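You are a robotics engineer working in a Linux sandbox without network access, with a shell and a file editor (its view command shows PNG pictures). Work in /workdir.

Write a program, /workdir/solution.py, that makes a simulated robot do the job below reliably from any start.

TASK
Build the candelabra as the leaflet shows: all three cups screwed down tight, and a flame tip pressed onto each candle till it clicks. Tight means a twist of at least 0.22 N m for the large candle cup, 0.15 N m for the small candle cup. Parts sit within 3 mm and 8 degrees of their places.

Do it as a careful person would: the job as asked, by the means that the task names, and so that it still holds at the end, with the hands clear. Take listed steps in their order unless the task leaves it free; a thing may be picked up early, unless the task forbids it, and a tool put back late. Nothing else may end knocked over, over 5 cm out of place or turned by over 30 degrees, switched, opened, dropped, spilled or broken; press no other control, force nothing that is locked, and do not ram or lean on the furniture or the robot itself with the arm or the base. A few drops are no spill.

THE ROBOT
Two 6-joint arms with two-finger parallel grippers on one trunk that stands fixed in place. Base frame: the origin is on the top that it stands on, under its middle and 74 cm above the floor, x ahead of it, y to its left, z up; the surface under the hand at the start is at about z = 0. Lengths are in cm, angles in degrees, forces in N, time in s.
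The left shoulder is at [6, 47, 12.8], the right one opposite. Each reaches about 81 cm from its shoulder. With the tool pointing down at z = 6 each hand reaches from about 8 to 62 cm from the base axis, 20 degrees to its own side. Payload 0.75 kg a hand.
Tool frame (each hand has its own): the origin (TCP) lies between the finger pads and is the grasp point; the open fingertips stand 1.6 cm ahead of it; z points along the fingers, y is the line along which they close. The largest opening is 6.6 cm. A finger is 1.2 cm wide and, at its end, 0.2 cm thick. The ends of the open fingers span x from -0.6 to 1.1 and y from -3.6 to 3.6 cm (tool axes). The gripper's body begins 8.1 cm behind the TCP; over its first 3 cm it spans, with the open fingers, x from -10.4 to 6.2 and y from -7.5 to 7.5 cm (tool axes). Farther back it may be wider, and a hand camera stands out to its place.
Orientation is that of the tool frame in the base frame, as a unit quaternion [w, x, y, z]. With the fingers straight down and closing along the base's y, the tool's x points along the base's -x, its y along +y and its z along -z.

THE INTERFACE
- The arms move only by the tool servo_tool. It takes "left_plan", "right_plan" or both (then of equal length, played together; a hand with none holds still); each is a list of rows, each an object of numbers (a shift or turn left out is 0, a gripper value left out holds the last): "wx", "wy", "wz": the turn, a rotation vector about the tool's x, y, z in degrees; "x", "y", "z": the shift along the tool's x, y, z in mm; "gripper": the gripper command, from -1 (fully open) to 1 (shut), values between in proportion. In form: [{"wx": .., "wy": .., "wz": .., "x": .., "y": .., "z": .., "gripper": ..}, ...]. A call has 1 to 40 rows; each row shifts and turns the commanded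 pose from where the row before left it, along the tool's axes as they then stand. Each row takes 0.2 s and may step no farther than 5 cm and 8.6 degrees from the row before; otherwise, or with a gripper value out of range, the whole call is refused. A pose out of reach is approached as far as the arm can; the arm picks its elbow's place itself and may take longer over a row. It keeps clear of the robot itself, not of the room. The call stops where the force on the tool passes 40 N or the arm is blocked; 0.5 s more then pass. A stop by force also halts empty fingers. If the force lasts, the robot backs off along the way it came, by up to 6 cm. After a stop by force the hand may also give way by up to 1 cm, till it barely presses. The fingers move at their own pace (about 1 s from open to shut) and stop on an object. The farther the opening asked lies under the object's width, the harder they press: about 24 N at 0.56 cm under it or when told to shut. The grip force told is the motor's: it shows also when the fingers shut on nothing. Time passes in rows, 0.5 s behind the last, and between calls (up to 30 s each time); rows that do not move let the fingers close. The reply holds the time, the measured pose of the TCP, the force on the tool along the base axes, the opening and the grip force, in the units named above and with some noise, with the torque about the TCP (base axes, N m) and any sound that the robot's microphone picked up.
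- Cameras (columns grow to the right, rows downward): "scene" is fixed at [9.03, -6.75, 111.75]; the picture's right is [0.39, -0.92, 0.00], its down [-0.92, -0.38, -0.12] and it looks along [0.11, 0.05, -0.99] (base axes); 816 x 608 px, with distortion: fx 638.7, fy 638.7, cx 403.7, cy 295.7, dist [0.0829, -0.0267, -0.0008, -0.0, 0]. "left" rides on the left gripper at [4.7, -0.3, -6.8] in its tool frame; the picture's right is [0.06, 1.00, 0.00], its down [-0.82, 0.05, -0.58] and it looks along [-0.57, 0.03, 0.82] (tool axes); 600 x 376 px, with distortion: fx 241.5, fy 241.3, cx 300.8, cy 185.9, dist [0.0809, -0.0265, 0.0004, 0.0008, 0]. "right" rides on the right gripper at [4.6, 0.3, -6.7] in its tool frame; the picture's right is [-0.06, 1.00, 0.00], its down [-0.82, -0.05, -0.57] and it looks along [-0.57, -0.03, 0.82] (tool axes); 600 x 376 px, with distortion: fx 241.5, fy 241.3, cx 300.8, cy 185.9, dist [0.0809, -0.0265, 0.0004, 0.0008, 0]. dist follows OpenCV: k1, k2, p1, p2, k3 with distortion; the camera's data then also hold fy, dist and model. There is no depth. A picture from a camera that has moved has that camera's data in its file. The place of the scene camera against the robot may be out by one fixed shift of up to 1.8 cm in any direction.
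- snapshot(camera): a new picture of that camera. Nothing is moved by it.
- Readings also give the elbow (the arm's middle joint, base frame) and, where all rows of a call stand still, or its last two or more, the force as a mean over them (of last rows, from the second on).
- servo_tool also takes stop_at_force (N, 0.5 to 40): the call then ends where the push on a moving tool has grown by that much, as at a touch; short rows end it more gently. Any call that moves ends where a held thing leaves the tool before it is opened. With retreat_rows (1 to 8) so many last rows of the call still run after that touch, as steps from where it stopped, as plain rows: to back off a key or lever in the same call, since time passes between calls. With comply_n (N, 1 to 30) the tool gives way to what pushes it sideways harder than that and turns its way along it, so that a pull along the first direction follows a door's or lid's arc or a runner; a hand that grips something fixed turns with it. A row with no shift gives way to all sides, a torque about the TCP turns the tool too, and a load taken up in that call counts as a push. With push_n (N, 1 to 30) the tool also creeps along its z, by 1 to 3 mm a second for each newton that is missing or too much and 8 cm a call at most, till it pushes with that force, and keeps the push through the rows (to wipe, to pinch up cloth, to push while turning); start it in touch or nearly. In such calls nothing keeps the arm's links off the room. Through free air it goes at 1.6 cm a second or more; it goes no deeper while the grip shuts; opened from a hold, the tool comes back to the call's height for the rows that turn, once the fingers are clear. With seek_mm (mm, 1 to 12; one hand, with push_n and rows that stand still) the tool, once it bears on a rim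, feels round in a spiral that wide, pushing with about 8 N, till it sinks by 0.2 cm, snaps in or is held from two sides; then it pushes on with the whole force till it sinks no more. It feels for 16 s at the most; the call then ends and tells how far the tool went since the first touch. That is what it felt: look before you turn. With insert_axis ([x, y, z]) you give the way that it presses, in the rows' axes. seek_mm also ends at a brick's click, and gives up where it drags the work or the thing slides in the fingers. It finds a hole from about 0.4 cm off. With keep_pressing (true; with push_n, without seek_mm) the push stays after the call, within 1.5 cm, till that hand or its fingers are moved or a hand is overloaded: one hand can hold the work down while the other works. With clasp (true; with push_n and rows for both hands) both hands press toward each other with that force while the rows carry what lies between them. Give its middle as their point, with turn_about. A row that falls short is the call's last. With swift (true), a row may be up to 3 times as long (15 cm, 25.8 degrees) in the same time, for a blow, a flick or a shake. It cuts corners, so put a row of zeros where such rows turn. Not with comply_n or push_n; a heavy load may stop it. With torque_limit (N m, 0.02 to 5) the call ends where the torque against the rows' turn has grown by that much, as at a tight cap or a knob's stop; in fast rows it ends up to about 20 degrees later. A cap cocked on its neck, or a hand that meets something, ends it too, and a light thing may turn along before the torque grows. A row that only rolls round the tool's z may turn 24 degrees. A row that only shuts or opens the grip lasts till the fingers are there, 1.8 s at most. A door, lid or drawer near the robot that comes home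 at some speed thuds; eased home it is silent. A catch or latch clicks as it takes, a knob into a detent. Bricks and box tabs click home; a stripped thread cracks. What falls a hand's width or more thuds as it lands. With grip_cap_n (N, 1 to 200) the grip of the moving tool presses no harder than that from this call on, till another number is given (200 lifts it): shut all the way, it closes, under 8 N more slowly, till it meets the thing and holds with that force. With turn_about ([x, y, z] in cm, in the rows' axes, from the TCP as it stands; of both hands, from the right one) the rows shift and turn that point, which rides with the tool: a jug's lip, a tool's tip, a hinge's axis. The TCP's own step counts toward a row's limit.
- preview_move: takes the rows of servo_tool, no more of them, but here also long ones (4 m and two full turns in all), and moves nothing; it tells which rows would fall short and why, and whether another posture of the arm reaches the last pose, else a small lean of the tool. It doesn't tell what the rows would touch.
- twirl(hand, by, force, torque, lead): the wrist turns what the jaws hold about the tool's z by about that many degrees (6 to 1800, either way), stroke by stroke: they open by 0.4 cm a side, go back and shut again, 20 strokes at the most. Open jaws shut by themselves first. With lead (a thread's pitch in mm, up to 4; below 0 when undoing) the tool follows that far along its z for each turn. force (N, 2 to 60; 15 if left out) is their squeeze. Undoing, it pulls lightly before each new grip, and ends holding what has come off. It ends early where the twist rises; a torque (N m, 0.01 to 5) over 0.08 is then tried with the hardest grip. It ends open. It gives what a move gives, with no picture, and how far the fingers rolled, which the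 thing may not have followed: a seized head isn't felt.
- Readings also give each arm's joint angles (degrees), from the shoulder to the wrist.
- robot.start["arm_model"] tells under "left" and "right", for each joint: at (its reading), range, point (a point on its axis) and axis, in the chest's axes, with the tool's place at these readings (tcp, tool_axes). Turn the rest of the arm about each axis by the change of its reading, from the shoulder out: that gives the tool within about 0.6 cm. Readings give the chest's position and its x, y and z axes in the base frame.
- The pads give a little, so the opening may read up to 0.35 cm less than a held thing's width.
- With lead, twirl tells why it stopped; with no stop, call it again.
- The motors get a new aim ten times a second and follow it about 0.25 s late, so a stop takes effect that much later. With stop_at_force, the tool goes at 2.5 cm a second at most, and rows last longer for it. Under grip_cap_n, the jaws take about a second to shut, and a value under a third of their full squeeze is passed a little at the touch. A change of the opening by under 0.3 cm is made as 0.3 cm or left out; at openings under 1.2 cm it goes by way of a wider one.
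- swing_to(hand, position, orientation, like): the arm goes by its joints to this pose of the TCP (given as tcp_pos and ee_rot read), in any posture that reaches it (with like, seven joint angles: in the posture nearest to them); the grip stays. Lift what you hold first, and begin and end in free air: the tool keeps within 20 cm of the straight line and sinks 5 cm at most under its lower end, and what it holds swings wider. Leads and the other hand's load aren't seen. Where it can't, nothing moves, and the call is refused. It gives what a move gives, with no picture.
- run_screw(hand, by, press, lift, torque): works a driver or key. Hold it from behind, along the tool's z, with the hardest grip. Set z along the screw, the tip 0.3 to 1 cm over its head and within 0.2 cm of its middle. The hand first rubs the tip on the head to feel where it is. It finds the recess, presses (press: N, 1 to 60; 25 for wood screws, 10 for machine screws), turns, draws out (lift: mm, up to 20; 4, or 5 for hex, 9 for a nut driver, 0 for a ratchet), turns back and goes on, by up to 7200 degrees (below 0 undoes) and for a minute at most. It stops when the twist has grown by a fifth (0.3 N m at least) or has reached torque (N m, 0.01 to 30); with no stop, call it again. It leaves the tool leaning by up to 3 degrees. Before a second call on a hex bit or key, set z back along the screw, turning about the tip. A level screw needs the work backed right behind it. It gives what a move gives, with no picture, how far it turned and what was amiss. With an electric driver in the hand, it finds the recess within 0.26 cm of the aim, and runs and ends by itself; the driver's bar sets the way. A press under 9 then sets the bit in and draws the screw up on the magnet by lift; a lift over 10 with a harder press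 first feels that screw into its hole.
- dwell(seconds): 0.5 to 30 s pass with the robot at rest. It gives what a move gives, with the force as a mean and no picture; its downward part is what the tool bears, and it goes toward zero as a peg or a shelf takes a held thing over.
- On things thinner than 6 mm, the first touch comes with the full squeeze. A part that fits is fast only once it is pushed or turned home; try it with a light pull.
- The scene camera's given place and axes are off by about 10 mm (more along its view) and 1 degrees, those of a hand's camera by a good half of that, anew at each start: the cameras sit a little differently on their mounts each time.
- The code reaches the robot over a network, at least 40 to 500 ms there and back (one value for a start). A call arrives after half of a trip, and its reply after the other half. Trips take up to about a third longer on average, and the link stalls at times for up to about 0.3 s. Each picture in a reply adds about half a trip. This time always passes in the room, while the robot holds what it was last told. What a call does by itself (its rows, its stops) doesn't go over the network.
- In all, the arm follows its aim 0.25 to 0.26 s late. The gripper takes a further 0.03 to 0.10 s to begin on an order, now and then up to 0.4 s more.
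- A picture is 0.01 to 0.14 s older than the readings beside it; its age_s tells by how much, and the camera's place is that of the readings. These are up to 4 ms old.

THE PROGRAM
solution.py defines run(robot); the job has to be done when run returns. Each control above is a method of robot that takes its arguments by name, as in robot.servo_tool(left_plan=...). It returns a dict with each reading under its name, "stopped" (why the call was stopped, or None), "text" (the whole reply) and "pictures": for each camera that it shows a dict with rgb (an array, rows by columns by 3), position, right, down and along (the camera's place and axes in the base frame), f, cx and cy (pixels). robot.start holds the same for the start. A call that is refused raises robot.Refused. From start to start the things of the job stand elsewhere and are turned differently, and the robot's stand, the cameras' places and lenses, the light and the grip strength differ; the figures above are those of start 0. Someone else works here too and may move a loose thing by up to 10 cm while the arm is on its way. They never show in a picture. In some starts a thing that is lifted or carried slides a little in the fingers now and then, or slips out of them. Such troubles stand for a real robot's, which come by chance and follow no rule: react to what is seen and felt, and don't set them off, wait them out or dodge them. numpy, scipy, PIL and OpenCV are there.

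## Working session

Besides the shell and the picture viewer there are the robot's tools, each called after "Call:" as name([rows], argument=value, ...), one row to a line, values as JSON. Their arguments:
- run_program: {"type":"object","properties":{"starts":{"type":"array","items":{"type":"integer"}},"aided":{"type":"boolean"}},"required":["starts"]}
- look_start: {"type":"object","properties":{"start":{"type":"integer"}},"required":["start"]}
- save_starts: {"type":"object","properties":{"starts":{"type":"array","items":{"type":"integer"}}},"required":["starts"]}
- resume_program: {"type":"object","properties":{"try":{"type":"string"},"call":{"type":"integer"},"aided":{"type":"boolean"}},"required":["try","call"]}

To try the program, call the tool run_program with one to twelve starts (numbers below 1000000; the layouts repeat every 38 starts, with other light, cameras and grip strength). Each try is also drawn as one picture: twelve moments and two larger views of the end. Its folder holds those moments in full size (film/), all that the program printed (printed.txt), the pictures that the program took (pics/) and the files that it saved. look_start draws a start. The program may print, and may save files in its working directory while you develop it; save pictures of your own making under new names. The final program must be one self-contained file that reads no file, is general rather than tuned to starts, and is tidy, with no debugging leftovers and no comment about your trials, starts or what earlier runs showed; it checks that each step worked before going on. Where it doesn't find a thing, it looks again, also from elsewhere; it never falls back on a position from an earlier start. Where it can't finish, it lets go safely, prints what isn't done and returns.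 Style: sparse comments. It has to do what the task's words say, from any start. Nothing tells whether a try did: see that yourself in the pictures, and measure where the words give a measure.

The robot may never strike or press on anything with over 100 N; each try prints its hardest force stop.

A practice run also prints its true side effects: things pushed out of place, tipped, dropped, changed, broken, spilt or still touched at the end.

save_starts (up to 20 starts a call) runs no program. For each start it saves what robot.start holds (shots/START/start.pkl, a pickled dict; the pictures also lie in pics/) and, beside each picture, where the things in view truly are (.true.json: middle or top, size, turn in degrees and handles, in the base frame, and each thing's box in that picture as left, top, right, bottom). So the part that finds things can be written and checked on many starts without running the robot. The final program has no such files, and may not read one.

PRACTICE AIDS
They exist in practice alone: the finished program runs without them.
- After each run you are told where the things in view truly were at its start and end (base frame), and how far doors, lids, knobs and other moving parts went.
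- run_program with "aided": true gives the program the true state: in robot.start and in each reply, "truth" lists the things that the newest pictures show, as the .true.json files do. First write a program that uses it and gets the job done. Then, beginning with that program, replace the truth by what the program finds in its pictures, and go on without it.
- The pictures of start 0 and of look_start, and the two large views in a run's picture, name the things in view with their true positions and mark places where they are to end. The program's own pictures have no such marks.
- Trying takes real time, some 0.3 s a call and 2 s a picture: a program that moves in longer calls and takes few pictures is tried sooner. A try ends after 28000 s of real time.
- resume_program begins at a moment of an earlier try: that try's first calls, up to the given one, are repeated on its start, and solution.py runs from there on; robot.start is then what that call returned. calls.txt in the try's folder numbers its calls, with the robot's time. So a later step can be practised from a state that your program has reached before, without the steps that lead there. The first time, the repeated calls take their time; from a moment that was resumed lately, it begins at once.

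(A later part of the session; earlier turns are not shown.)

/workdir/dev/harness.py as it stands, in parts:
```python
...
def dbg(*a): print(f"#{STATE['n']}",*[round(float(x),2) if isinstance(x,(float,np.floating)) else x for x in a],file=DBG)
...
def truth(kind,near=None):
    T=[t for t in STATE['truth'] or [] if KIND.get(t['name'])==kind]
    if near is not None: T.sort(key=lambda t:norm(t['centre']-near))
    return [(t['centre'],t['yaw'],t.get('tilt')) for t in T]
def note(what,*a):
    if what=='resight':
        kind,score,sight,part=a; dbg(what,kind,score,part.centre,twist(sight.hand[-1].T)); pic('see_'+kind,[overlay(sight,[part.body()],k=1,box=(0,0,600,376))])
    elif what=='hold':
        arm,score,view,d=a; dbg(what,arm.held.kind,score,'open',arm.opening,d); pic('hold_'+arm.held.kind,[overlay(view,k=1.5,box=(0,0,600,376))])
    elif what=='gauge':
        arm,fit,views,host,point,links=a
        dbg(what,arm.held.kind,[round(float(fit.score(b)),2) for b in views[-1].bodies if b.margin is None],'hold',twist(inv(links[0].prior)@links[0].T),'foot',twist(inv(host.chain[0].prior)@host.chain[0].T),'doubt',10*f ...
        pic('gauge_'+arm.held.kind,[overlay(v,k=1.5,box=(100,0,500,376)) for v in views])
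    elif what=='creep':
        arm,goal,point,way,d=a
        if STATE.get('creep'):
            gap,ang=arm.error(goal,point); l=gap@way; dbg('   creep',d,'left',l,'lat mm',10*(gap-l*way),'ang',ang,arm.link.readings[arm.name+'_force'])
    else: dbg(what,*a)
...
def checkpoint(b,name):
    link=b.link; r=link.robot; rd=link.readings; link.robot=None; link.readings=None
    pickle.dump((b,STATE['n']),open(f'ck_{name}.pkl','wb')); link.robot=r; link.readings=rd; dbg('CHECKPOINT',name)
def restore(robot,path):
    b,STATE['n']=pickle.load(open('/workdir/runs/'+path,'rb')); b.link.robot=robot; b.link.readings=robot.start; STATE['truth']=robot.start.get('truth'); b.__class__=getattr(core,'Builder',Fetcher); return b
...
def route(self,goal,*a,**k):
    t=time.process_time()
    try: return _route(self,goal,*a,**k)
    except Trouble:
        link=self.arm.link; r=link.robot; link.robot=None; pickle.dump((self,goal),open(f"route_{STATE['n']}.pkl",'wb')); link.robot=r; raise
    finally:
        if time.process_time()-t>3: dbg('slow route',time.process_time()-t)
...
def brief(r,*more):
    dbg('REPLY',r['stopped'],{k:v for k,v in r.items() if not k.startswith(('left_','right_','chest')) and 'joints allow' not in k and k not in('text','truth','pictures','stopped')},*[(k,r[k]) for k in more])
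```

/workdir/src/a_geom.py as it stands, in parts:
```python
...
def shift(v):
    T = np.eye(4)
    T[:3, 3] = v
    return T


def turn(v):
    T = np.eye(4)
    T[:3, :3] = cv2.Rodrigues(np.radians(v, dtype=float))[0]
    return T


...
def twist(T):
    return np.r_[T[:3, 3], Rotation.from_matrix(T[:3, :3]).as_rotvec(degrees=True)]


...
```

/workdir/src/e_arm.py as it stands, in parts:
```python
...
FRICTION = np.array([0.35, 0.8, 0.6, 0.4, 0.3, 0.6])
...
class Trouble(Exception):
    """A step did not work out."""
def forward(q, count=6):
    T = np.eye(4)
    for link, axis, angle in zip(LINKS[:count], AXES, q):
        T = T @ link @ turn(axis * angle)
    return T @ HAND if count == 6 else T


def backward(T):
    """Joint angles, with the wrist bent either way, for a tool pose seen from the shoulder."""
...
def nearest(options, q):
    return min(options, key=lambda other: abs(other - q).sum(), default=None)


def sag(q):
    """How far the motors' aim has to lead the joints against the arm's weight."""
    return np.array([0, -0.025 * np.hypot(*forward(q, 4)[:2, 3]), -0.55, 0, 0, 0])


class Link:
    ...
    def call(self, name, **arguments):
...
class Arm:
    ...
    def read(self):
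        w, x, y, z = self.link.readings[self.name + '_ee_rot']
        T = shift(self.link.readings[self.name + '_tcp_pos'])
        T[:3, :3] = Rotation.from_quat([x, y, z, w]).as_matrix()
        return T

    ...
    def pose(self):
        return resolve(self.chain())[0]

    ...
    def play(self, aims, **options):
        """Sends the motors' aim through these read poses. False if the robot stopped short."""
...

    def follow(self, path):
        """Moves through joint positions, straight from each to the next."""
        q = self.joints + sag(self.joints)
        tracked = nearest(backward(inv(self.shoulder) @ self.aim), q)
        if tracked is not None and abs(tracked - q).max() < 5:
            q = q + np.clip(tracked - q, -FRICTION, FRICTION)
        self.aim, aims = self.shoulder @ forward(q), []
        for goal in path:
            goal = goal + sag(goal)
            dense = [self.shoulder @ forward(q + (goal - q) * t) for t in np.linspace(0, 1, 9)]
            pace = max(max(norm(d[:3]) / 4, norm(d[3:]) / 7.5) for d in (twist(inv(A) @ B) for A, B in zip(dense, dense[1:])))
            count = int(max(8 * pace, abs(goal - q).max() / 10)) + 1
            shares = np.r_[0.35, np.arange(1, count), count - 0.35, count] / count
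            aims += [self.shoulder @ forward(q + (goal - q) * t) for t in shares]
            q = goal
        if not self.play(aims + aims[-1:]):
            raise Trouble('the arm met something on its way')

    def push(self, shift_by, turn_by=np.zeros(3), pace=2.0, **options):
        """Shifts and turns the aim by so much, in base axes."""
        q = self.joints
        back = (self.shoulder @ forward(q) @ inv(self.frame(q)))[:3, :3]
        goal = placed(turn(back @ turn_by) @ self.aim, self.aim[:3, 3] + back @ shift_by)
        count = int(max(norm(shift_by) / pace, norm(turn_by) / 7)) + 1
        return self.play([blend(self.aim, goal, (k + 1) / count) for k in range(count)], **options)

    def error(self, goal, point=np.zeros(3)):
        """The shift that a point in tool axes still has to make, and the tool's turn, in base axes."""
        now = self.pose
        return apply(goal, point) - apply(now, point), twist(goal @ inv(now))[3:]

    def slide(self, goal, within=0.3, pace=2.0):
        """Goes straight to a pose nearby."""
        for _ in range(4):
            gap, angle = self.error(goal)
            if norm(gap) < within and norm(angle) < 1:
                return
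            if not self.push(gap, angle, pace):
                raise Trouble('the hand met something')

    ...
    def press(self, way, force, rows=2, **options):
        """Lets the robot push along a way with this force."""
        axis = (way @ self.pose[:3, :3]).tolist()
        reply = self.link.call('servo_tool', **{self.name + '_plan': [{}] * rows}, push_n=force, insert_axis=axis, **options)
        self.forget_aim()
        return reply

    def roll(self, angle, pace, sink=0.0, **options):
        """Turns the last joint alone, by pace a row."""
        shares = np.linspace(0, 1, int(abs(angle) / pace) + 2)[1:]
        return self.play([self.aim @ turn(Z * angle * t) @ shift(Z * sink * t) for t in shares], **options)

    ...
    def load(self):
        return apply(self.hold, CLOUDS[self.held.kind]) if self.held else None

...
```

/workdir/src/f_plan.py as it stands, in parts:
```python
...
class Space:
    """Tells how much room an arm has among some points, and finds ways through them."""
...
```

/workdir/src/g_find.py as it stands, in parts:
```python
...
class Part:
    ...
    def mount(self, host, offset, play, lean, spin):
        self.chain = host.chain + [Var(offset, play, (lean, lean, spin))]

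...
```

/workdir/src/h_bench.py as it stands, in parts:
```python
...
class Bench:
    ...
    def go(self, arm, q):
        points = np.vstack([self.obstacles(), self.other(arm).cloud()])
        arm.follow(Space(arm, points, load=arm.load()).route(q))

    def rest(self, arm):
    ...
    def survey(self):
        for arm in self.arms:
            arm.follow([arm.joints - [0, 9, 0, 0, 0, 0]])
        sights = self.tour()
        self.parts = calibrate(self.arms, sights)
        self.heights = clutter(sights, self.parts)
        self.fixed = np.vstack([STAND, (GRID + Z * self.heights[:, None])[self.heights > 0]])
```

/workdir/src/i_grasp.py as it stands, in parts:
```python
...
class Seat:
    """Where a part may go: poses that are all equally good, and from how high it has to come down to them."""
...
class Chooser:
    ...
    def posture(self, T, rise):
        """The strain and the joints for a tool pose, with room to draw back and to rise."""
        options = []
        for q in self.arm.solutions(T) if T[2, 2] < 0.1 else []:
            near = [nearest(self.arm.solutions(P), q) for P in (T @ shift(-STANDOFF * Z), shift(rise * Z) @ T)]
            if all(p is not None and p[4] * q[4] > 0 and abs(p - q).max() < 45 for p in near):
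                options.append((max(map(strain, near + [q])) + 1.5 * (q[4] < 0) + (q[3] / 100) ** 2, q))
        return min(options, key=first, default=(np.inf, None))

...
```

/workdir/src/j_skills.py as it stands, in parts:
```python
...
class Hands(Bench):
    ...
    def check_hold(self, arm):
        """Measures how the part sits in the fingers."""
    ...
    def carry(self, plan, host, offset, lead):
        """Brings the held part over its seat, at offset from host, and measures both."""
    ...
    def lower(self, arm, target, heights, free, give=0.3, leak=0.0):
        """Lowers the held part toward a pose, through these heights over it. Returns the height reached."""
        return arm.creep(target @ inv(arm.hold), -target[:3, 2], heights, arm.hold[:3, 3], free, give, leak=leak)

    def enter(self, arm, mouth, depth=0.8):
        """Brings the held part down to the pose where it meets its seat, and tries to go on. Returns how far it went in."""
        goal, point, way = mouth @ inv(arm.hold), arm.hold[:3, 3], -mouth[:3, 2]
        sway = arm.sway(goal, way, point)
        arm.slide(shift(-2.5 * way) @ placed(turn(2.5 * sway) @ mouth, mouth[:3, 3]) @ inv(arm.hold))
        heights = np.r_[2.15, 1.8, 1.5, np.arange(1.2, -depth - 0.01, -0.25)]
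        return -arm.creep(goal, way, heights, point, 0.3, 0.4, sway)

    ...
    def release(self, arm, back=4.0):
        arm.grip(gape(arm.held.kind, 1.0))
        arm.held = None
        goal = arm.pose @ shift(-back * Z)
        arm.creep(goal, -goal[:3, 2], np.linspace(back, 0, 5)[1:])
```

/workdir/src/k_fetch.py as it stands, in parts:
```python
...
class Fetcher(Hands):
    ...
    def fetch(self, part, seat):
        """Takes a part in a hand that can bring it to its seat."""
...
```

```bash
cd /workdir; python - <<'E'
p='src/e_arm.py'; s=open(p).read()
a=s.index("    def follow("); b=s.index("    def push(")
s=s[:a]+'''    def travel(self, goal):
        """Moves the joints straight to goal. False if they came to rest elsewhere."""
        q, lead = self.joints + sag(self.joints), goal + sag(goal)
        if q[4] * goal[4] < 0:
            self.swing(lead)
            return abs(self.joints - goal).max() < 8
        tracked = nearest(backward(inv(self.shoulder) @ self.aim), q)
        if tracked is not None and abs(tracked - q).max() < 5:
            q = q + np.clip(tracked - q, -FRICTION, FRICTION)
        self.aim = self.shoulder @ forward(q)
        dense = [forward(q + (lead - q) * t) for t in np.linspace(0, 1, 9)]
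        pace = max(max(norm(d[:3]) / 4, norm(d[3:]) / 7.5) for d in (twist(inv(A) @ B) for A, B in zip(dense, dense[1:])))
        count = int(max(8 * pace, abs(lead - q).max() / 10)) + 1
        shares = np.r_[0.35, np.arange(1, count), count - 0.35, count, count] / count
        if not self.play([self.shoulder @ forward(q + (lead - q) * t) for t in shares]):
            raise Trouble('the arm met something on its way')
        note('travel', self, goal)
        return abs(self.joints - goal).max() < 8

    def swing(self, q):
        T = self.shoulder @ forward(q)
        like = np.insert(q * [-self.side, 1, 1, -self.side, 1, -self.side], 2, 0)
        orientation = np.roll(Rotation.from_matrix(T[:3, :3]).as_quat(), 1)
        self.link.call('swing_to', hand=self.name, position=T[:3, 3].tolist(), orientation=orientation.tolist(), like=like.tolist())
        self.aim = T
        note('travel', self, q, 1)

'''+s[b:]
s=s.replace('''        """Goes straight to a pose nearby."""
        for _ in range(4):
            gap, angle = self.error(goal)
''','''        """Goes straight to a pose nearby."""
        for _ in range(4):
            gap, angle = self.error(goal)
            if norm(gap) > 12 or norm(angle) > 30:
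                raise Trouble('the hand is not where it should be')
''')
open(p,'w').write(s)
p='src/h_bench.py'; s=open(p).read()
s=s.replace('''        arm.follow(Space(arm, points, load=arm.load()).route(q))
''','''        space = Space(arm, points, load=arm.load())
        if not any(all(arm.travel(stop) for stop in space.route(q)) for _ in range(3)):
            raise Trouble(f'the {arm.name} arm does not follow its way')
''').replace("arm.follow([arm.joints - [0, 9, 0, 0, 0, 0]])","arm.travel(arm.joints - [0, 9, 0, 0, 0, 0])")
open(p,'w').write(s)
p='src/i_grasp.py'; s=open(p).read()
s=s.replace("1.5 * (q[4] < 0)","3 * (q[4] < 0)")
open(p,'w').write(s)
p='dev/harness.py'; s=open(p).read()
s=s.replace("    elif what=='creep':","""    elif what=='travel':
        if abs(a[0].joints-a[1]).max()>2.5 or len(a)>2: dbg('TRAVEL',len(a)>2,a[0].joints,a[1])
    elif what=='creep':""")
open(p,'w').write(s)
E
cat > solution.py <<'E'
import sys; sys.path.insert(0,'/workdir/dev')
from harness import *
def run(robot):
    try:
        STATE['keep']=False; b=restore(robot,'030_start18/ck_cup.pkl'); foot=b.parts[0]
        hub=[p for p in b.parts if p.kind=='hub'][0]
        for k,part in enumerate([p for p in b.parts if p.kind=='arm']):
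            offset=turn(Z*180*k)@shift((SOCKET,0,.35)); lead=2.4
            plan=b.fetch(part,Seat([hub.pose@offset],lead)); a=plan.arm
            b.carry(plan,hub,offset,lead); target=hub.pose@offset
            b.link.call('dwell',seconds=.5); b.tmp=plan,offset,lead; checkpoint(b,f'arm{k}_over')
            STATE['creep']=True; went=b.enter(a,target@shift(lead*Z)); dbg('in',went,truth('arm'),truth('hub'))
            if went<.4: brief(a.press(-Z,5,seek_mm=4)); dbg('seek',truth('arm'),truth('foot'))
            h=-(a.error(target@inv(a.hold),a.hold[:3,3])[0][2])
            left=b.lower(a,target,np.arange(h-.3,-1.2,-.3),99,.5,.2); dbg('down',left,truth('arm'),truth('hub')); STATE['creep']=False
            b.check_hold(a); b.release(a); part.mount(hub,offset@shift(left*Z),.05,1,1); dbg(truth('arm'),truth('hub'))
            b.link.call('dwell',seconds=.5); checkpoint(b,f'arm{k}')
    except Exception: dbg(traceback.format_exc()); print('failed')
E
```

```text
(no output)
```

Call:
resume_program(try="030_start18", call=487, aided=true)

```text
start 18: the program ran to its end; ended at 1023 s after 123 calls; force stops 0; side effects: cd arm2 is still touched; picture: runs/031_start18/film.png
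truly, at the start (base frame, cm): candelabra foot middle [28.2, -1.6, 9.9], turned 121.0 degrees; vase column middle [46.0, 10.9, 2.4], turned 178.0 degrees; column bead middle [10.2, -11.8, 1.0], turned -161.0 degrees; arm hub middle [23.5, 30.1, 1.4], turned 133.0 degrees; upper column middle [52.5, -32.0, 2.8], turned 100.0 degrees; large drip pan middle [35.1, -26.0, 2.6], turned -90.0 degrees; candle arm middle [10.2, 28.3, 0.7], turned -51.0 degrees; small drip pan middle [35.1, -34.5, 2.6], turned -90.0 degrees; candle arm middle [35.8, 15.7, 2.7], turned 150.0 degrees; small drip pan middle [35.1, -17.5, 2.6], turned -90.0 degrees; battery candle middle [39.0, -44.3, 3.4], turned -51.0 degrees; battery candle middle [49.5, -38.3, 3.4], turned -158.0 degrees; battery candle middle [14.3, -27.3, 3.4], turned 142.0 degrees; large candle cup middle [17.1, 12.6, 1.7], turned -109.0 degrees; small candle cup middle [18.1, -19.3, 1.7], turned -80.0 degrees; small candle cup middle [21.5, -45.1, 1.7], turned 165.0 degrees
truly, at the end (base frame, cm): candelabra foot middle [22.2, -7.7, 9.9], turned 110.0 degrees; vase column middle [22.2, -7.8, 5.4], turned -126.0 degrees; arm hub middle [22.1, -7.7, 11.2], turned -13.0 degrees; large drip pan middle [22.3, -7.8, 18.7], turned 178.0 degrees; candle arm middle [10.9, -10.9, 0.7], turned 78.0 degrees; small drip pan middle [34.9, -34.6, 2.6], turned -90.0 degrees; candle arm middle [35.4, 15.7, 5.7], turned 149.0 degrees; small drip pan middle [34.8, -17.6, 2.6], turned -90.0 degrees; battery candle middle [39.0, -44.3, 3.4], turned -51.0 degrees; battery candle middle [49.5, -38.3, 3.4], turned -158.0 degrees; battery candle middle [14.3, -27.3, 3.4], turned 142.0 degrees; large candle cup middle [22.2, -7.7, 20.3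], turned 60.0 degrees; small candle cup middle [18.1, -19.3, 1.7], turned -80.0 degrees; small candle cup middle [21.5, -45.1, 1.7], turned 165.0 degrees; flame tip middle [32.4, 34.3, 3.7], turned -89.0 degrees; flame tip middle [32.5, 27.3, 3.7], turned -89.0 degrees
failed
```

```bash
cd /workdir; cat runs/031_start18/debug.txt | grep -v "^left\|^chest" | cut -c1-230
```

```text
#487 plan arm left False 2.34 65.0 0.0 [21.16 14.62  0.46] [ -96.85    0.52  137.78   24.82   57.96 -153.05] [ -82.43   27.17   96.63   28.38   64.42 -126.89]
#493 resight arm 0.8 [10.02 28.29  0.64] [-0.01 -0.   -0.02 -0.   -0.    0.  ]
#497 resight arm 0.78 [ 9.96 28.27  0.68] [-0.   -0.   -0.01 -0.   -0.    0.  ]
#503 reached -0.06 (array([ 0.03, -0.  ,  0.08]), array([-0.24,  0.15,  0.56]))
#510 hold arm 0.76 open 1.65 [-0.01  0.18  0.07 -0.16 -0.    0.48]
#512 hold arm 0.77 open 1.65 [ 0.    0.   -0.01  0.32 -0.15  0.23]
#522 plan arm right True 5.24 80.0 0.0 [20.12 -7.46 10.3 ] [  79.55   43.65   63.74  -10.99   69.14 -125.58] [ 78.17  -5.17 149.53  -2.07 -44.82   2.7 ]
#524 slow route 15.06
#527 resight arm 0.77 [19.3   9.81  0.4 ] [ 0.01  0.01 -0.04  0.    0.01  0.  ]
#531 resight arm 0.8 [19.33  9.79  0.53] [ 0.01  0.   -0.04  0.01  0.01  0.  ]
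#537 reached 0.0 (array([0.05, 0.07, 0.01]), array([ 0.1 , -0.09, -0.02]))
#544 hold arm 0.75 open 1.65 [-0.    0.16 -0.05  0.79 -0.03  0.98]
#544 slow route 4.5
#545 TRAVEL False [ 56.6 -30.4  84.4 -15.2  20.8 -33.4] [ 58.62 -31.35  85.7  -24.01  20.71 -25.63]
#546 TRAVEL False [ 67.5 -31.2 100.1 -18.9   8.5 -17.6] [ 67.55 -31.87 100.17 -14.75   9.   -21.42]
#547 TRAVEL True [ 68.  -31.5 100.2 -13.7  -8.  -22.7] [ 67.55 -32.3   99.62 -14.75  -9.   -21.42]
#555 gauge arm [0.0, 0.0, 0.65, 0.0, 0.0, 0.49, 0.59] hold [-0.02  0.02 -0.03 -0.19  0.52  0.69] foot [ 0.16 -0.17  0.02 -0.1   0.08 -0.  ] doubt [0.6  1.37 0.31]
#556 CHECKPOINT arm0_over
#559    creep 2.15 left 2.53 lat mm [ 2.52 -2.53 -0.02] ang [2.1  0.38 3.28] [-2.6, -5.0, 1.4]
#560    creep 1.8 left 2.52 lat mm [ 2.99 -4.96 -0.02] ang [0.8  0.23 2.54] [-3.4, 1.9, 3.2]
#561    creep 1.5 left 1.69 lat mm [-3.22 -0.45  0.02] ang [0.65 0.22 2.97] [-1.3, 1.8, 5.8]
#562    creep 1.2 left 1.25 lat mm [-1.08 -0.05  0.01] ang [0.39 0.08 2.3 ] [-2.6, 1.8, 4.8]
#563    creep 0.95 left 1.11 lat mm [-0.45 -0.74  0.  ] ang [0.44 0.22 1.89] [-2.0, 1.2, 3.2]
#564    creep 0.7 left 0.69 lat mm [ 0.27  0.08 -0.  ] ang [0.25 0.14 1.27] [-2.2, 1.4, 4.6]
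#565    creep 0.45 left 0.39 lat mm [ 0.22 -0.65 -0.  ] ang [0.12 0.12 0.82] [-2.3, 2.0, 4.2]
#566    creep 0.2 left 0.21 lat mm [ 0.04 -0.28 -0.  ] ang [-0.06  0.16  0.31] [-1.4, 1.5, 4.3]
#567    creep -0.05 left -0.03 lat mm [-0.53  0.13  0.  ] ang [-0.13  0.09  0.04] [-1.7, 2.1, 2.7]
#568    creep -0.3 left -0.22 lat mm [-0.28 -0.16  0.  ] ang [-0.19  0.24 -0.26] [-2.6, 1.2, 4.9]
#569    creep -0.55 left -0.45 lat mm [ 0.71 -0.02 -0.  ] ang [-0.54  0.23 -0.81] [-2.2, 1.6, 4.7]
#570    creep -0.8 left -0.75 lat mm [-0.06  0.38  0.  ] ang [-0.65 -0.18 -1.17] [-2.3, 0.9, 5.4]
#570 in 0.75 [([16.7, -8.3, 15.2], 157.0, 11), ([35.8, 15.7, 2.7], 150.0, 72)] []
#571    creep 1.35 left 1.2 lat mm [-0.75  0.89  0.  ] ang [-0.4  -0.7  -0.74] [1.1, 0.8, 3.9]
#572    creep 1.05 left 0.92 lat mm [-3.11  1.6   0.02] ang [-0.04 -0.16  0.07] [2.1, -0.7, 5.1]
#573    creep 0.75 left 0.66 lat mm [ 0.18  0.48 -0.  ] ang [-0.09 -0.1   0.1 ] [1.7, -0.7, 3.3]
#574    creep 0.45 left 0.49 lat mm [ 0.31 -0.88 -0.  ] ang [-0.09  0.   -0.02] [-1.6, 0.0, 3.4]
#575    creep 0.15 left 0.23 lat mm [ 0.89 -1.31 -0.01] ang [-0.2   0.   -0.13] [0.4, 0.0, 4.9]
#576    creep -0.15 left -0.05 lat mm [ 1.4  -1.19 -0.01] ang [-0.2   0.1  -0.38] [-0.9, 0.7, 4.7]
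#577    creep -0.45 left -0.36 lat mm [ 1.77 -1.49 -0.01] ang [-0.24  0.36 -0.69] [-1.5, 1.8, 4.7]
#578    creep -0.75 left -0.68 lat mm [ 2.46 -1.47 -0.01] ang [-0.24  0.46 -0.93] [-3.4, 1.1, 5.0]
#579    creep -1.05 left -0.98 lat mm [ 2.33 -0.81 -0.01] ang [ 0.02  0.16 -0.74] [-3.1, 1.3, 5.0]
#579 down -0.98 [([16.5, -8.1, 12.6], 157.0, 12), ([35.8, 15.7, 2.7], 150.0, 72)] []
#580 hold arm 0.33 open 1.65 [-0.   -0.02  0.14  0.09  1.33 -2.78]
#585 [([10.9, -10.9, 0.7], 78.0, 90), ([35.8, 15.7, 2.7], 150.0, 72)] [([22.1, -7.7, 11.2], -13.0, 0)]
#586 CHECKPOINT arm0
#586 plan arm left True 8.41 80.0 0.0 [23.69 -8.28 10.3 ] [-45.71  38.64  73.75  -0.96  98.51  67.9 ] [ -65.83   24.03  106.42 -170.07   29.58   -7.32]
#588 TRAVEL False [ 54.8 -40.5 131.2  11.8  -8.8 -12.4] [ 53.8  -39.88 130.66   6.06  -9.    -6.92]
#589 TRAVEL True [ 53.7 -40.1 131.1   9.4   9.1 -10.2] [ 53.8  -40.27 130.11   6.06   9.    -6.92]
#594 resight arm 0.65 [35.3  15.58  2.45] [ 0.01 -0.01 -0.03  0.    0.    0.  ]
#598 resight arm 0.63 [35.18 15.5   2.39] [ 0.   -0.   -0.01 -0.   -0.    0.  ]
#603 reached 0.81 (array([-0.2 ,  0.22, -0.77]), array([ 1.76,  1.14, -0.42]))
#610 hold arm 0.61 open 1.65 [ 0.08 -0.13 -0.07  0.86  0.91 -1.39]
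#610 Traceback (most recent call last):
  File "solution.py", line 10, in run
    b.carry(plan,hub,offset,lead); target=hub.pose@offset
    ~~~~~~~^^^^^^^^^^^^^^^^^^^^^^
  File "/workdir/src/j_skills.py", line 98, in carry
    self.go(arm, nearest(arm.solutions(hover), plan.put))
    ~~~~~~~^^^^^^^^^^^^^^^^^^^^^^^^^^^^^^^^^^^^^^^^^^^^^^
  File "/workdir/src/h_bench.py", line 101, in go
    if not any(all(arm.travel(stop) for stop in space.route(q)) for _ in range(3)):
           ~~~^^^^^^^^^^^^^^^^^^^^^^^^^^^^^^^^^^^^^^^^^^^^^^^^^^^^^^^^^^^^^^^^^^^^
  File "/workdir/src/h_bench.py", line 101, in <genexpr>
    if not any(all(arm.travel(stop) for stop in space.route(q)) for _ in range(3)):
                                                ~~~~~~~~~~~^^^
  File "/workdir/dev/harness.py", line 50, in route
    try: return _route(self,goal,*a,**k)
                ~~~~~~^^^^^^^^^^^^^^^^^^
  File "/workdir/src/f_plan.py", line 52, in route
    path = self.search(self.arm.joints, goal, margin)
  File "/workdir/src/f_plan.py", line 58, in search
    ends = [(q, self.room(q)) for q in (start, goal)]
                ~~~~~~~~~^^^
  File "/workdir/src/f_plan.py", line 35, in room
    return min(*self.gaps(self.arm.frame(q)), self.forearm_gap(q))
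                          ~~~~~~~~~~~~~~^^^
  File "/workdir/src/e_arm.py", line 112, in frame
    return self.base.T @ forward(q + self.correction, count)
                                 ~~^~~~~~~~~~~~~~~~~
TypeError: unsupported operand type(s) for +: 'NoneType' and 'float'
```

```bash
cd /workdir; ls; ls src dev; wc -l src/*.py; cat solution.py
```

```text
dev
pics
runs
shots
solution.py
src
start0
v
dev:
__pycache__
core.py
fing.py
harness.py
kin.py
lib.py
models.py
prof.py
replay.py
sheet.py
show.py
t1.py
t10.py
t11.py
t12.py
t13.py
t14.py
t15.py
t16.py
t17.py
t18.py
t19.py
t2.py
t20.py
t21.py
t22.py
t23.py
t24.py
t25.py
t3.py
t4.py
t5.py
t6.py
t7.py
t8.py
t9.py
vis.py

src:
a_geom.py
b_shapes.py
c_parts.py
d_vision.py
e_arm.py
f_plan.py
g_find.py
h_bench.py
i_grasp.py
j_skills.py
k_fetch.py
   94 src/a_geom.py
  124 src/b_shapes.py
   66 src/c_parts.py
  215 src/d_vision.py
  258 src/e_arm.py
  106 src/f_plan.py
  250 src/g_find.py
  130 src/h_bench.py
  108 src/i_grasp.py
  161 src/j_skills.py
   76 src/k_fetch.py
 1588 total
import sys; sys.path.insert(0,'/workdir/dev')
from harness import *
def run(robot):
    try:
        STATE['keep']=False; b=restore(robot,'030_start18/ck_cup.pkl'); foot=b.parts[0]
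        hub=[p for p in b.parts if p.kind=='hub'][0]
        for k,part in enumerate([p for p in b.parts if p.kind=='arm']):
            offset=turn(Z*180*k)@shift((SOCKET,0,.35)); lead=2.4
            plan=b.fetch(part,Seat([hub.pose@offset],lead)); a=plan.arm
            b.carry(plan,hub,offset,lead); target=hub.pose@offset
            b.link.call('dwell',seconds=.5); b.tmp=plan,offset,lead; checkpoint(b,f'arm{k}_over')
            STATE['creep']=True; went=b.enter(a,target@shift(lead*Z)); dbg('in',went,truth('arm'),truth('hub'))
            if went<.4: brief(a.press(-Z,5,seek_mm=4)); dbg('seek',truth('arm'),truth('foot'))
            h=-(a.error(target@inv(a.hold),a.hold[:3,3])[0][2])
            left=b.lower(a,target,np.arange(h-.3,-1.2,-.3),99,.5,.2); dbg('down',left,truth('arm'),truth('hub')); STATE['creep']=False
            b.check_hold(a); b.release(a); part.mount(hub,offset@shift(left*Z),.05,1,1); dbg(truth('arm'),truth('hub'))
            b.link.call('dwell',seconds=.5); checkpoint(b,f'arm{k}')
    except Exception: dbg(traceback.format_exc()); print('failed')
```

```bash
cd /workdir; cat src/a_geom.py src/b_shapes.py src/c_parts.py
```

```text
"""Builds the candelabra. Lengths are in cm, angles in degrees, poses are 4x4 matrices."""
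import collections
import contextlib
import copy
import itertools

import cv2
import numpy as np
from numpy.linalg import norm
from scipy import ndimage, optimize
from scipy.spatial import ConvexHull, cKDTree
from scipy.spatial.transform import Rotation

X, Y, Z = np.eye(3)


def first(row):
    return row[0]


def unit(v):
    return v / np.maximum(norm(v, axis=-1, keepdims=True), 1e-12)


def wrap(angle):
    return (angle + 180) % 360 - 180


def bearing(v):
    return np.degrees(np.arctan2(v[1], v[0]))


def between(a, b):
    return np.degrees(np.arccos(np.clip(unit(a) @ unit(b), -1, 1)))


def shift(v):
    T = np.eye(4)
    T[:3, 3] = v
    return T


def turn(v):
    T = np.eye(4)
    T[:3, :3] = cv2.Rodrigues(np.radians(v, dtype=float))[0]
    return T


def motion(v):
    return shift(v[:3]) @ turn(v[3:])


def twist(T):
    return np.r_[T[:3, 3], Rotation.from_matrix(T[:3, :3]).as_rotvec(degrees=True)]


def inv(T):
    out = np.eye(4)
    out[:3, :3] = T[:3, :3].T
    out[:3, 3] = -T[:3, 3] @ T[:3, :3]
    return out


def apply(T, points):
    return points @ T[:3, :3].T + T[:3, 3]


def placed(T, position):
    out = T.copy()
    out[:3, 3] = position
    return out


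def aligned(T, axis):
    """T turned about its origin by the least angle that lays its z along axis."""
    return placed(turn(unit(np.cross(T[:3, 2], axis)) * between(T[:3, 2], axis)) @ T, T[:3, 3])


def blend(A, B, t):
    return A @ motion(twist(inv(A) @ B) * t)


def pointing(heading, tilt=0, roll=0):
    """Tool orientation: fingers down, then tilted toward the heading, then rolled."""
    return turn(Z * heading) @ turn(Y * (180 - tilt)) @ turn(Z * roll)


def corners(*spans):
    return np.array(list(itertools.product(*spans)), float)


def along(a, b, step):
    n = max(1, int(np.ceil(norm(b - a) / step)))
    return a + (b - a) * ((np.arange(n) + 0.5) / n)[:, None]
# ---------------------------------------------------------------- shapes
# edges() gives rows of: point, tangent, outward direction, 1 if on the silhouette.
# A tone weighs log red, green and blue so that the material stands out from the table.

BRASS, IVORY, DARK, STEEL = (0, 120, -120), (-200, 0, 200), (-20, -20, -20), (0, 0, 0)


class Lathe:
    """A body turned about z from an anticlockwise (radius, height) profile."""

    def __init__(self, profile, tone=BRASS):
        self.profile, self.tone = np.array(profile, float), tone
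        self.next = np.roll(self.profile, -1, 0)
        self.tangent = unit(self.next - self.profile)
        self.normal = self.tangent[:, ::-1] * [1, -1]
        (_, self.low), (self.radius, self.high) = self.profile.min(0), self.profile.max(0)
        section = np.zeros((int((self.high - self.low) * 100) + 21, int(self.radius * 100) + 11), np.uint8)
        cv2.fillPoly(section, [np.round((self.profile - [0, self.low - 0.1]) * 1600).astype(np.int32)], 1, shift=4)
        self.section = cv2.erode(section, np.ones((5, 5), np.uint8)) > 0
        rings = np.vstack([self.profile] + [along(a, b, 0.7) for a, b in zip(self.profile, self.next)])
        self.cloud = thinned(np.vstack([ring(r, z, 0.3) for r, z in rings]), 0.45)

    def edges(self, eye, step):
        far, side = np.hypot(eye[0], eye[1]) + 1e-9, np.arctan2(eye[1], eye[0])
        rows = []
        for a, b, t, n, m in zip(self.profile, self.next, self.tangent, self.normal, np.roll(self.normal, 1, 0)):
            if a[0] > 0:
                c, s, _ = ring(1, 0, min(step / a[0], 0.5)).T
                gap = eye[0] * c + eye[1] * s - a[0]
                before, after = (k[0] * gap + k[1] * (eye[2] - a[1]) > 0 for k in (m, n))
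                rim = (before != after) & (m[0] * n[1] > m[1] * n[0])
                keep = rim | (before & after & (m @ n < 0.6))
                out, one = unit(m + n), np.ones_like(c)
                rows.append(np.column_stack([a[0] * c, a[0] * s, a[1] * one, -s, c, 0 * one,
                                             out[0] * c, out[0] * s, out[1] * one, rim])[keep])
            graze = (n[0] * a[0] - n[1] * (eye[2] - a[1])) / (n[0] * far) if n[0] > 0.01 else 1
            if abs(graze) < 1:
                r, z = along(a, b, step).T
                for angle in (side + np.arccos(graze), side - np.arccos(graze)):
                    c, s = np.cos(angle), np.sin(angle)
                    rest = [t[0] * c, t[0] * s, t[1], n[0] * c, n[0] * s, n[1], 1]
                    rows.append(np.column_stack([r * c, r * s, z, np.tile(rest, (len(r), 1))]))
        return np.vstack(rows)

    def hides(self, points, eye):
        d = unit(eye - points)
        a = (d[:, :2] ** 2).sum(1) + 1e-9
        b = (d[:, :2] * points[:, :2]).sum(1)
        root = np.sqrt(np.maximum(b * b - a * ((points[:, :2] ** 2).sum(1) - self.radius ** 2), 0))
        slab = np.sort((np.array([self.low, self.high]) - points[:, 2:]) / (d[:, 2:] + 1e-9), 1)
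        first = np.maximum(np.maximum((-b - root) / a, slab[:, 0]), 0.04)
        last = np.minimum(np.minimum((root - b) / a, slab[:, 1]), norm(eye - points, axis=1))
        hit = last > first
        t = np.linspace(first[hit], last[hit], 32).T
        P = points[hit, None] + d[hit, None] * t[..., None]
        hit[hit] = self.section[((P[..., 2] - self.low) * 100 + 10.5).astype(int),
                                (np.hypot(P[..., 0], P[..., 1]) * 100 + 0.5).astype(int)].any(1)
        return hit


class Hull:
    """A convex body round some points."""

    def __init__(self, points, tone=BRASS):
        self.points, self.tone = np.array(points, float), tone
        hull = ConvexHull(self.points)
        self.planes = np.unique(hull.equations.round(6), axis=0)
        self.creases = []
        for i, j in ((i, j) for i, row in enumerate(hull.neighbors) for j in row if j > i):
            m, n = hull.equations[[i, j], :3]
            if m @ n < 0.99999:
                self.creases.append((*self.points[np.intersect1d(hull.simplices[i], hull.simplices[j])], m, n))
        self.cloud = np.vstack([self.points] + [along(a, b, 1.0) for a, b, _, _ in self.creases])

    def edges(self, eye, step):
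        rows = [np.zeros((0, 10))]
        for a, b, m, n in self.creases:
            front = int(m @ (eye - a) > 0) + int(n @ (eye - a) > 0)
            if front == 1 or (front == 2 and m @ n < 0.8):
                P = along(a, b, step)
                rows.append(np.column_stack([P, np.tile([*unit(b - a), *unit(m + n), front == 1], (len(P), 1))]))
        return np.vstack(rows)

    def distance(self, points):
        return (points @ self.planes[:, :3].T + self.planes[:, 3]).max(-1)

    def hides(self, points, eye, margin=-0.01):
        start = points @ self.planes[:, :3].T + self.planes[:, 3] - margin
        rate = (eye - points) @ self.planes[:, :3].T + 1e-12
        t = -start / rate
        return np.where(rate < 0, t, 0).max(1).clip(0) < np.where(rate > 0, t, 1).min(1).clip(None, 1)


class Tube:
    """A round bar bent along a line of points."""

    def __init__(self, line, radius, tone=BRASS):
        self.line, self.radius, self.tone = np.array(line, float), radius, tone
        self.core = self.spine(0.15)[0]
        self.cloud = np.vstack([self.core[::3] + d * radius for d in (X, -X, Y, -Y, Z, -Z)])

    def spine(self, step):
        runs = [(along(a, b, step), unit(b - a)) for a, b in zip(self.line, self.line[1:])]
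        return np.vstack([P for P, _ in runs]), np.vstack([np.tile(t, (len(P), 1)) for P, t in runs])

    def edges(self, eye, step):
        P, t = self.spine(step)
        n = unit(np.cross(t, eye - P))
        return np.vstack([np.column_stack([P + s * n * self.radius, t, s * n, np.ones(len(P))]) for s in (1, -1)])

    def hides(self, points, eye):
        d = unit(eye - points)
        t = d @ self.core.T - (d * points).sum(1, keepdims=True)
        miss = (self.core ** 2).sum(1) - 2 * points @ self.core.T + (points ** 2).sum(1, keepdims=True) - t * t
        return ((t > 0) & (miss < (self.radius - 0.02) ** 2)).any(1)


def ring(radius, z, step):
    angle = np.linspace(0, 2 * np.pi, max(1, int(np.ceil(2 * np.pi * radius / step))), endpoint=False)
    return np.column_stack([radius * np.cos(angle), radius * np.sin(angle), np.full(len(angle), z)])


def thinned(points, cell):
    return points[np.unique(np.floor(points / cell + 0.5), axis=0, return_index=True)[1]]
# ---------------------------------------------------------------- the parts
# Each stands upright on its origin. A candle arm's origin is the end of its peg, and it reaches along x.

BORE, SOCKET, STUD = 0.43, 1.76, 6.36


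def bored(*profile):
    return [(BORE, 0), *profile, (BORE, profile[-1][1])]


def turned(*lathes):
    return [(lathe, np.eye(4)) for lathe in lathes]


def pan(radius, bore):
    return turned(Lathe([(bore, 0), (1.05, 0), (radius, 0.45), (radius, 1.08), (radius - 0.17, 1.08),
                         (radius - 0.17, 0.55), (1.05, 0.38), (bore, 0.38)]))


def cup(radius, bore):
    return turned(Lathe([(bore, 0), (0.79, 0), (0.79, 0.68), (radius, 1.2), (radius, 3.05), (radius + 0.15, 3.32),
                         (radius + 0.15, 3.4), (1.13, 3.4), (1.13, 1.5), (0, 1.5), (0, 1), (bore, 1)]))


SHAPES = {
    'foot': turned(Lathe([(0, 0), (6, 0), (6, 0.6), (5.5, 0.92), (4.75, 1.2), (4.75, 1.42), (1.7, 2.5), (1.7, 3), (0, 3)]),
                   Lathe([(0, 3), (0.39, 3), (0.39, 19.6), (0.3, 19.7), (0, 19.7)], STEEL)),
    'vase': turned(Lathe(bored((1.6, 0), (1.6, 0.4), (0.95, 0.8), (1.72, 1.8), (1.88, 2.5), (1.73, 3.1), (0.92, 4.25),
                               (1.3, 4.5), (1.3, 4.8)))),
    'bead': turned(Lathe(bored((0.9, 0), (1.45, 0.42), (1.6, 1), (1.45, 1.58), (0.9, 2)))),
    'hub': turned(Lathe(bored((2.5, 0), (2.7, 0.2), (2.7, 2.55), (2.5, 2.75))))
    + [(Hull(corners((-0.41, 0.41), (-0.41, 0.41), (2.74, 2.755)), DARK), shift(X * x)) for x in (SOCKET, -SOCKET)],
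    'upper column': turned(Lathe(bored((1.1, 0), (1.1, 0.4), (0.75, 0.8), (1.04, 2), (1.05, 3.6), (0.76, 5),
                                       (1.1, 5.3), (1.1, 5.6)))),
    'large pan': pan(2.9, 0.44),
    'arm': turned(Hull(corners((-0.4, 0.4), (-0.4, 0.4), (0, 2.95))),
                  Tube([(0, 0, 2.95), (0.17, 0, 3.5), (0.53, 0, 3.8), (1.32, 0, 4.05), (3.42, 0, 2.99), (4.69, 0, 2.91),
                        (5.89, 0, 3.27), (STUD, 0, 3.9)], 0.38))
    + [(Lathe([(0, 3.79), (0.46, 3.79), (0.9, 4.2), (0.9, 5.18), (0, 5.18)]), shift(X * STUD)),
       (Lathe([(0, 5.18), (0.29, 5.18), (0.29, 6.63), (0, 6.63)], STEEL), shift(X * STUD))],
    'small pan': pan(2.3, 0.34),
    'large cup': cup(1.65, 0.4),
    'small cup': cup(1.35, 0.3),
    'candle': turned(Lathe([(0, 0), (1, 0), (1, 6.15), (0, 6.15)], IVORY),
                     Lathe([(0, 6.15), (0.29, 6.15), (0.29, 6.72), (0, 6.72)], DARK)),
    'flame': turned(Lathe([(0, 0), (0.7, 0), (0.7, 1), (0.76, 1.42), (0.47, 2.25), (0.12, 3), (0, 3)])),
}


CLOUDS = {kind: np.vstack([apply(T, shape.cloud) for shape, T in shapes]) for kind, shapes in SHAPES.items()}

# The gripper in tool axes. A finger's y counts from the side of the opening.
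FINGER_END = [(0.85, 0, 1.6), (-0.2, 0, 1.6)] + [(x, y, -2.5) for x in (1.68, -1.63) for y in (0.39, 1.75)]
FINGER_ROOT = FINGER_END[2:] + [(x, y, z) for x, z in ((2.9, -4), (2.9, -6.5), (-2.6, -5), (-2.4, -7))
                                for y in (0.45, 2.6)]
FINGERS = [[(Hull(np.array(points) * [1, side, 1], DARK), side) for side in (1, -1)]
           for points in (FINGER_END, FINGER_ROOT)]
BOXES = np.array([[(-2.4, 2.4), (-7.5, 7.5), (-9.4, -6.9)], [(-10.4, -2), (-2.4, 2.4), (-13.6, -8.3)],
                  [(2, 6.3), (-1.2, 1.2), (-9.5, -6)], [(-3.2, 3.2), (-3.5, 3.5), (-23, -9)]])
HOUSING = turned(*(Hull(corners(*box), DARK) for box in BOXES))
FOREARM = np.array([[(-3.5, 3.5), (-4, 4), (-4, 32)]])
WIDEST = 6.6


def fingers(opening, pieces=FINGERS):
    return [(hull, shift(Y * side * opening / 2)) for piece in pieces for hull, side in piece]
```

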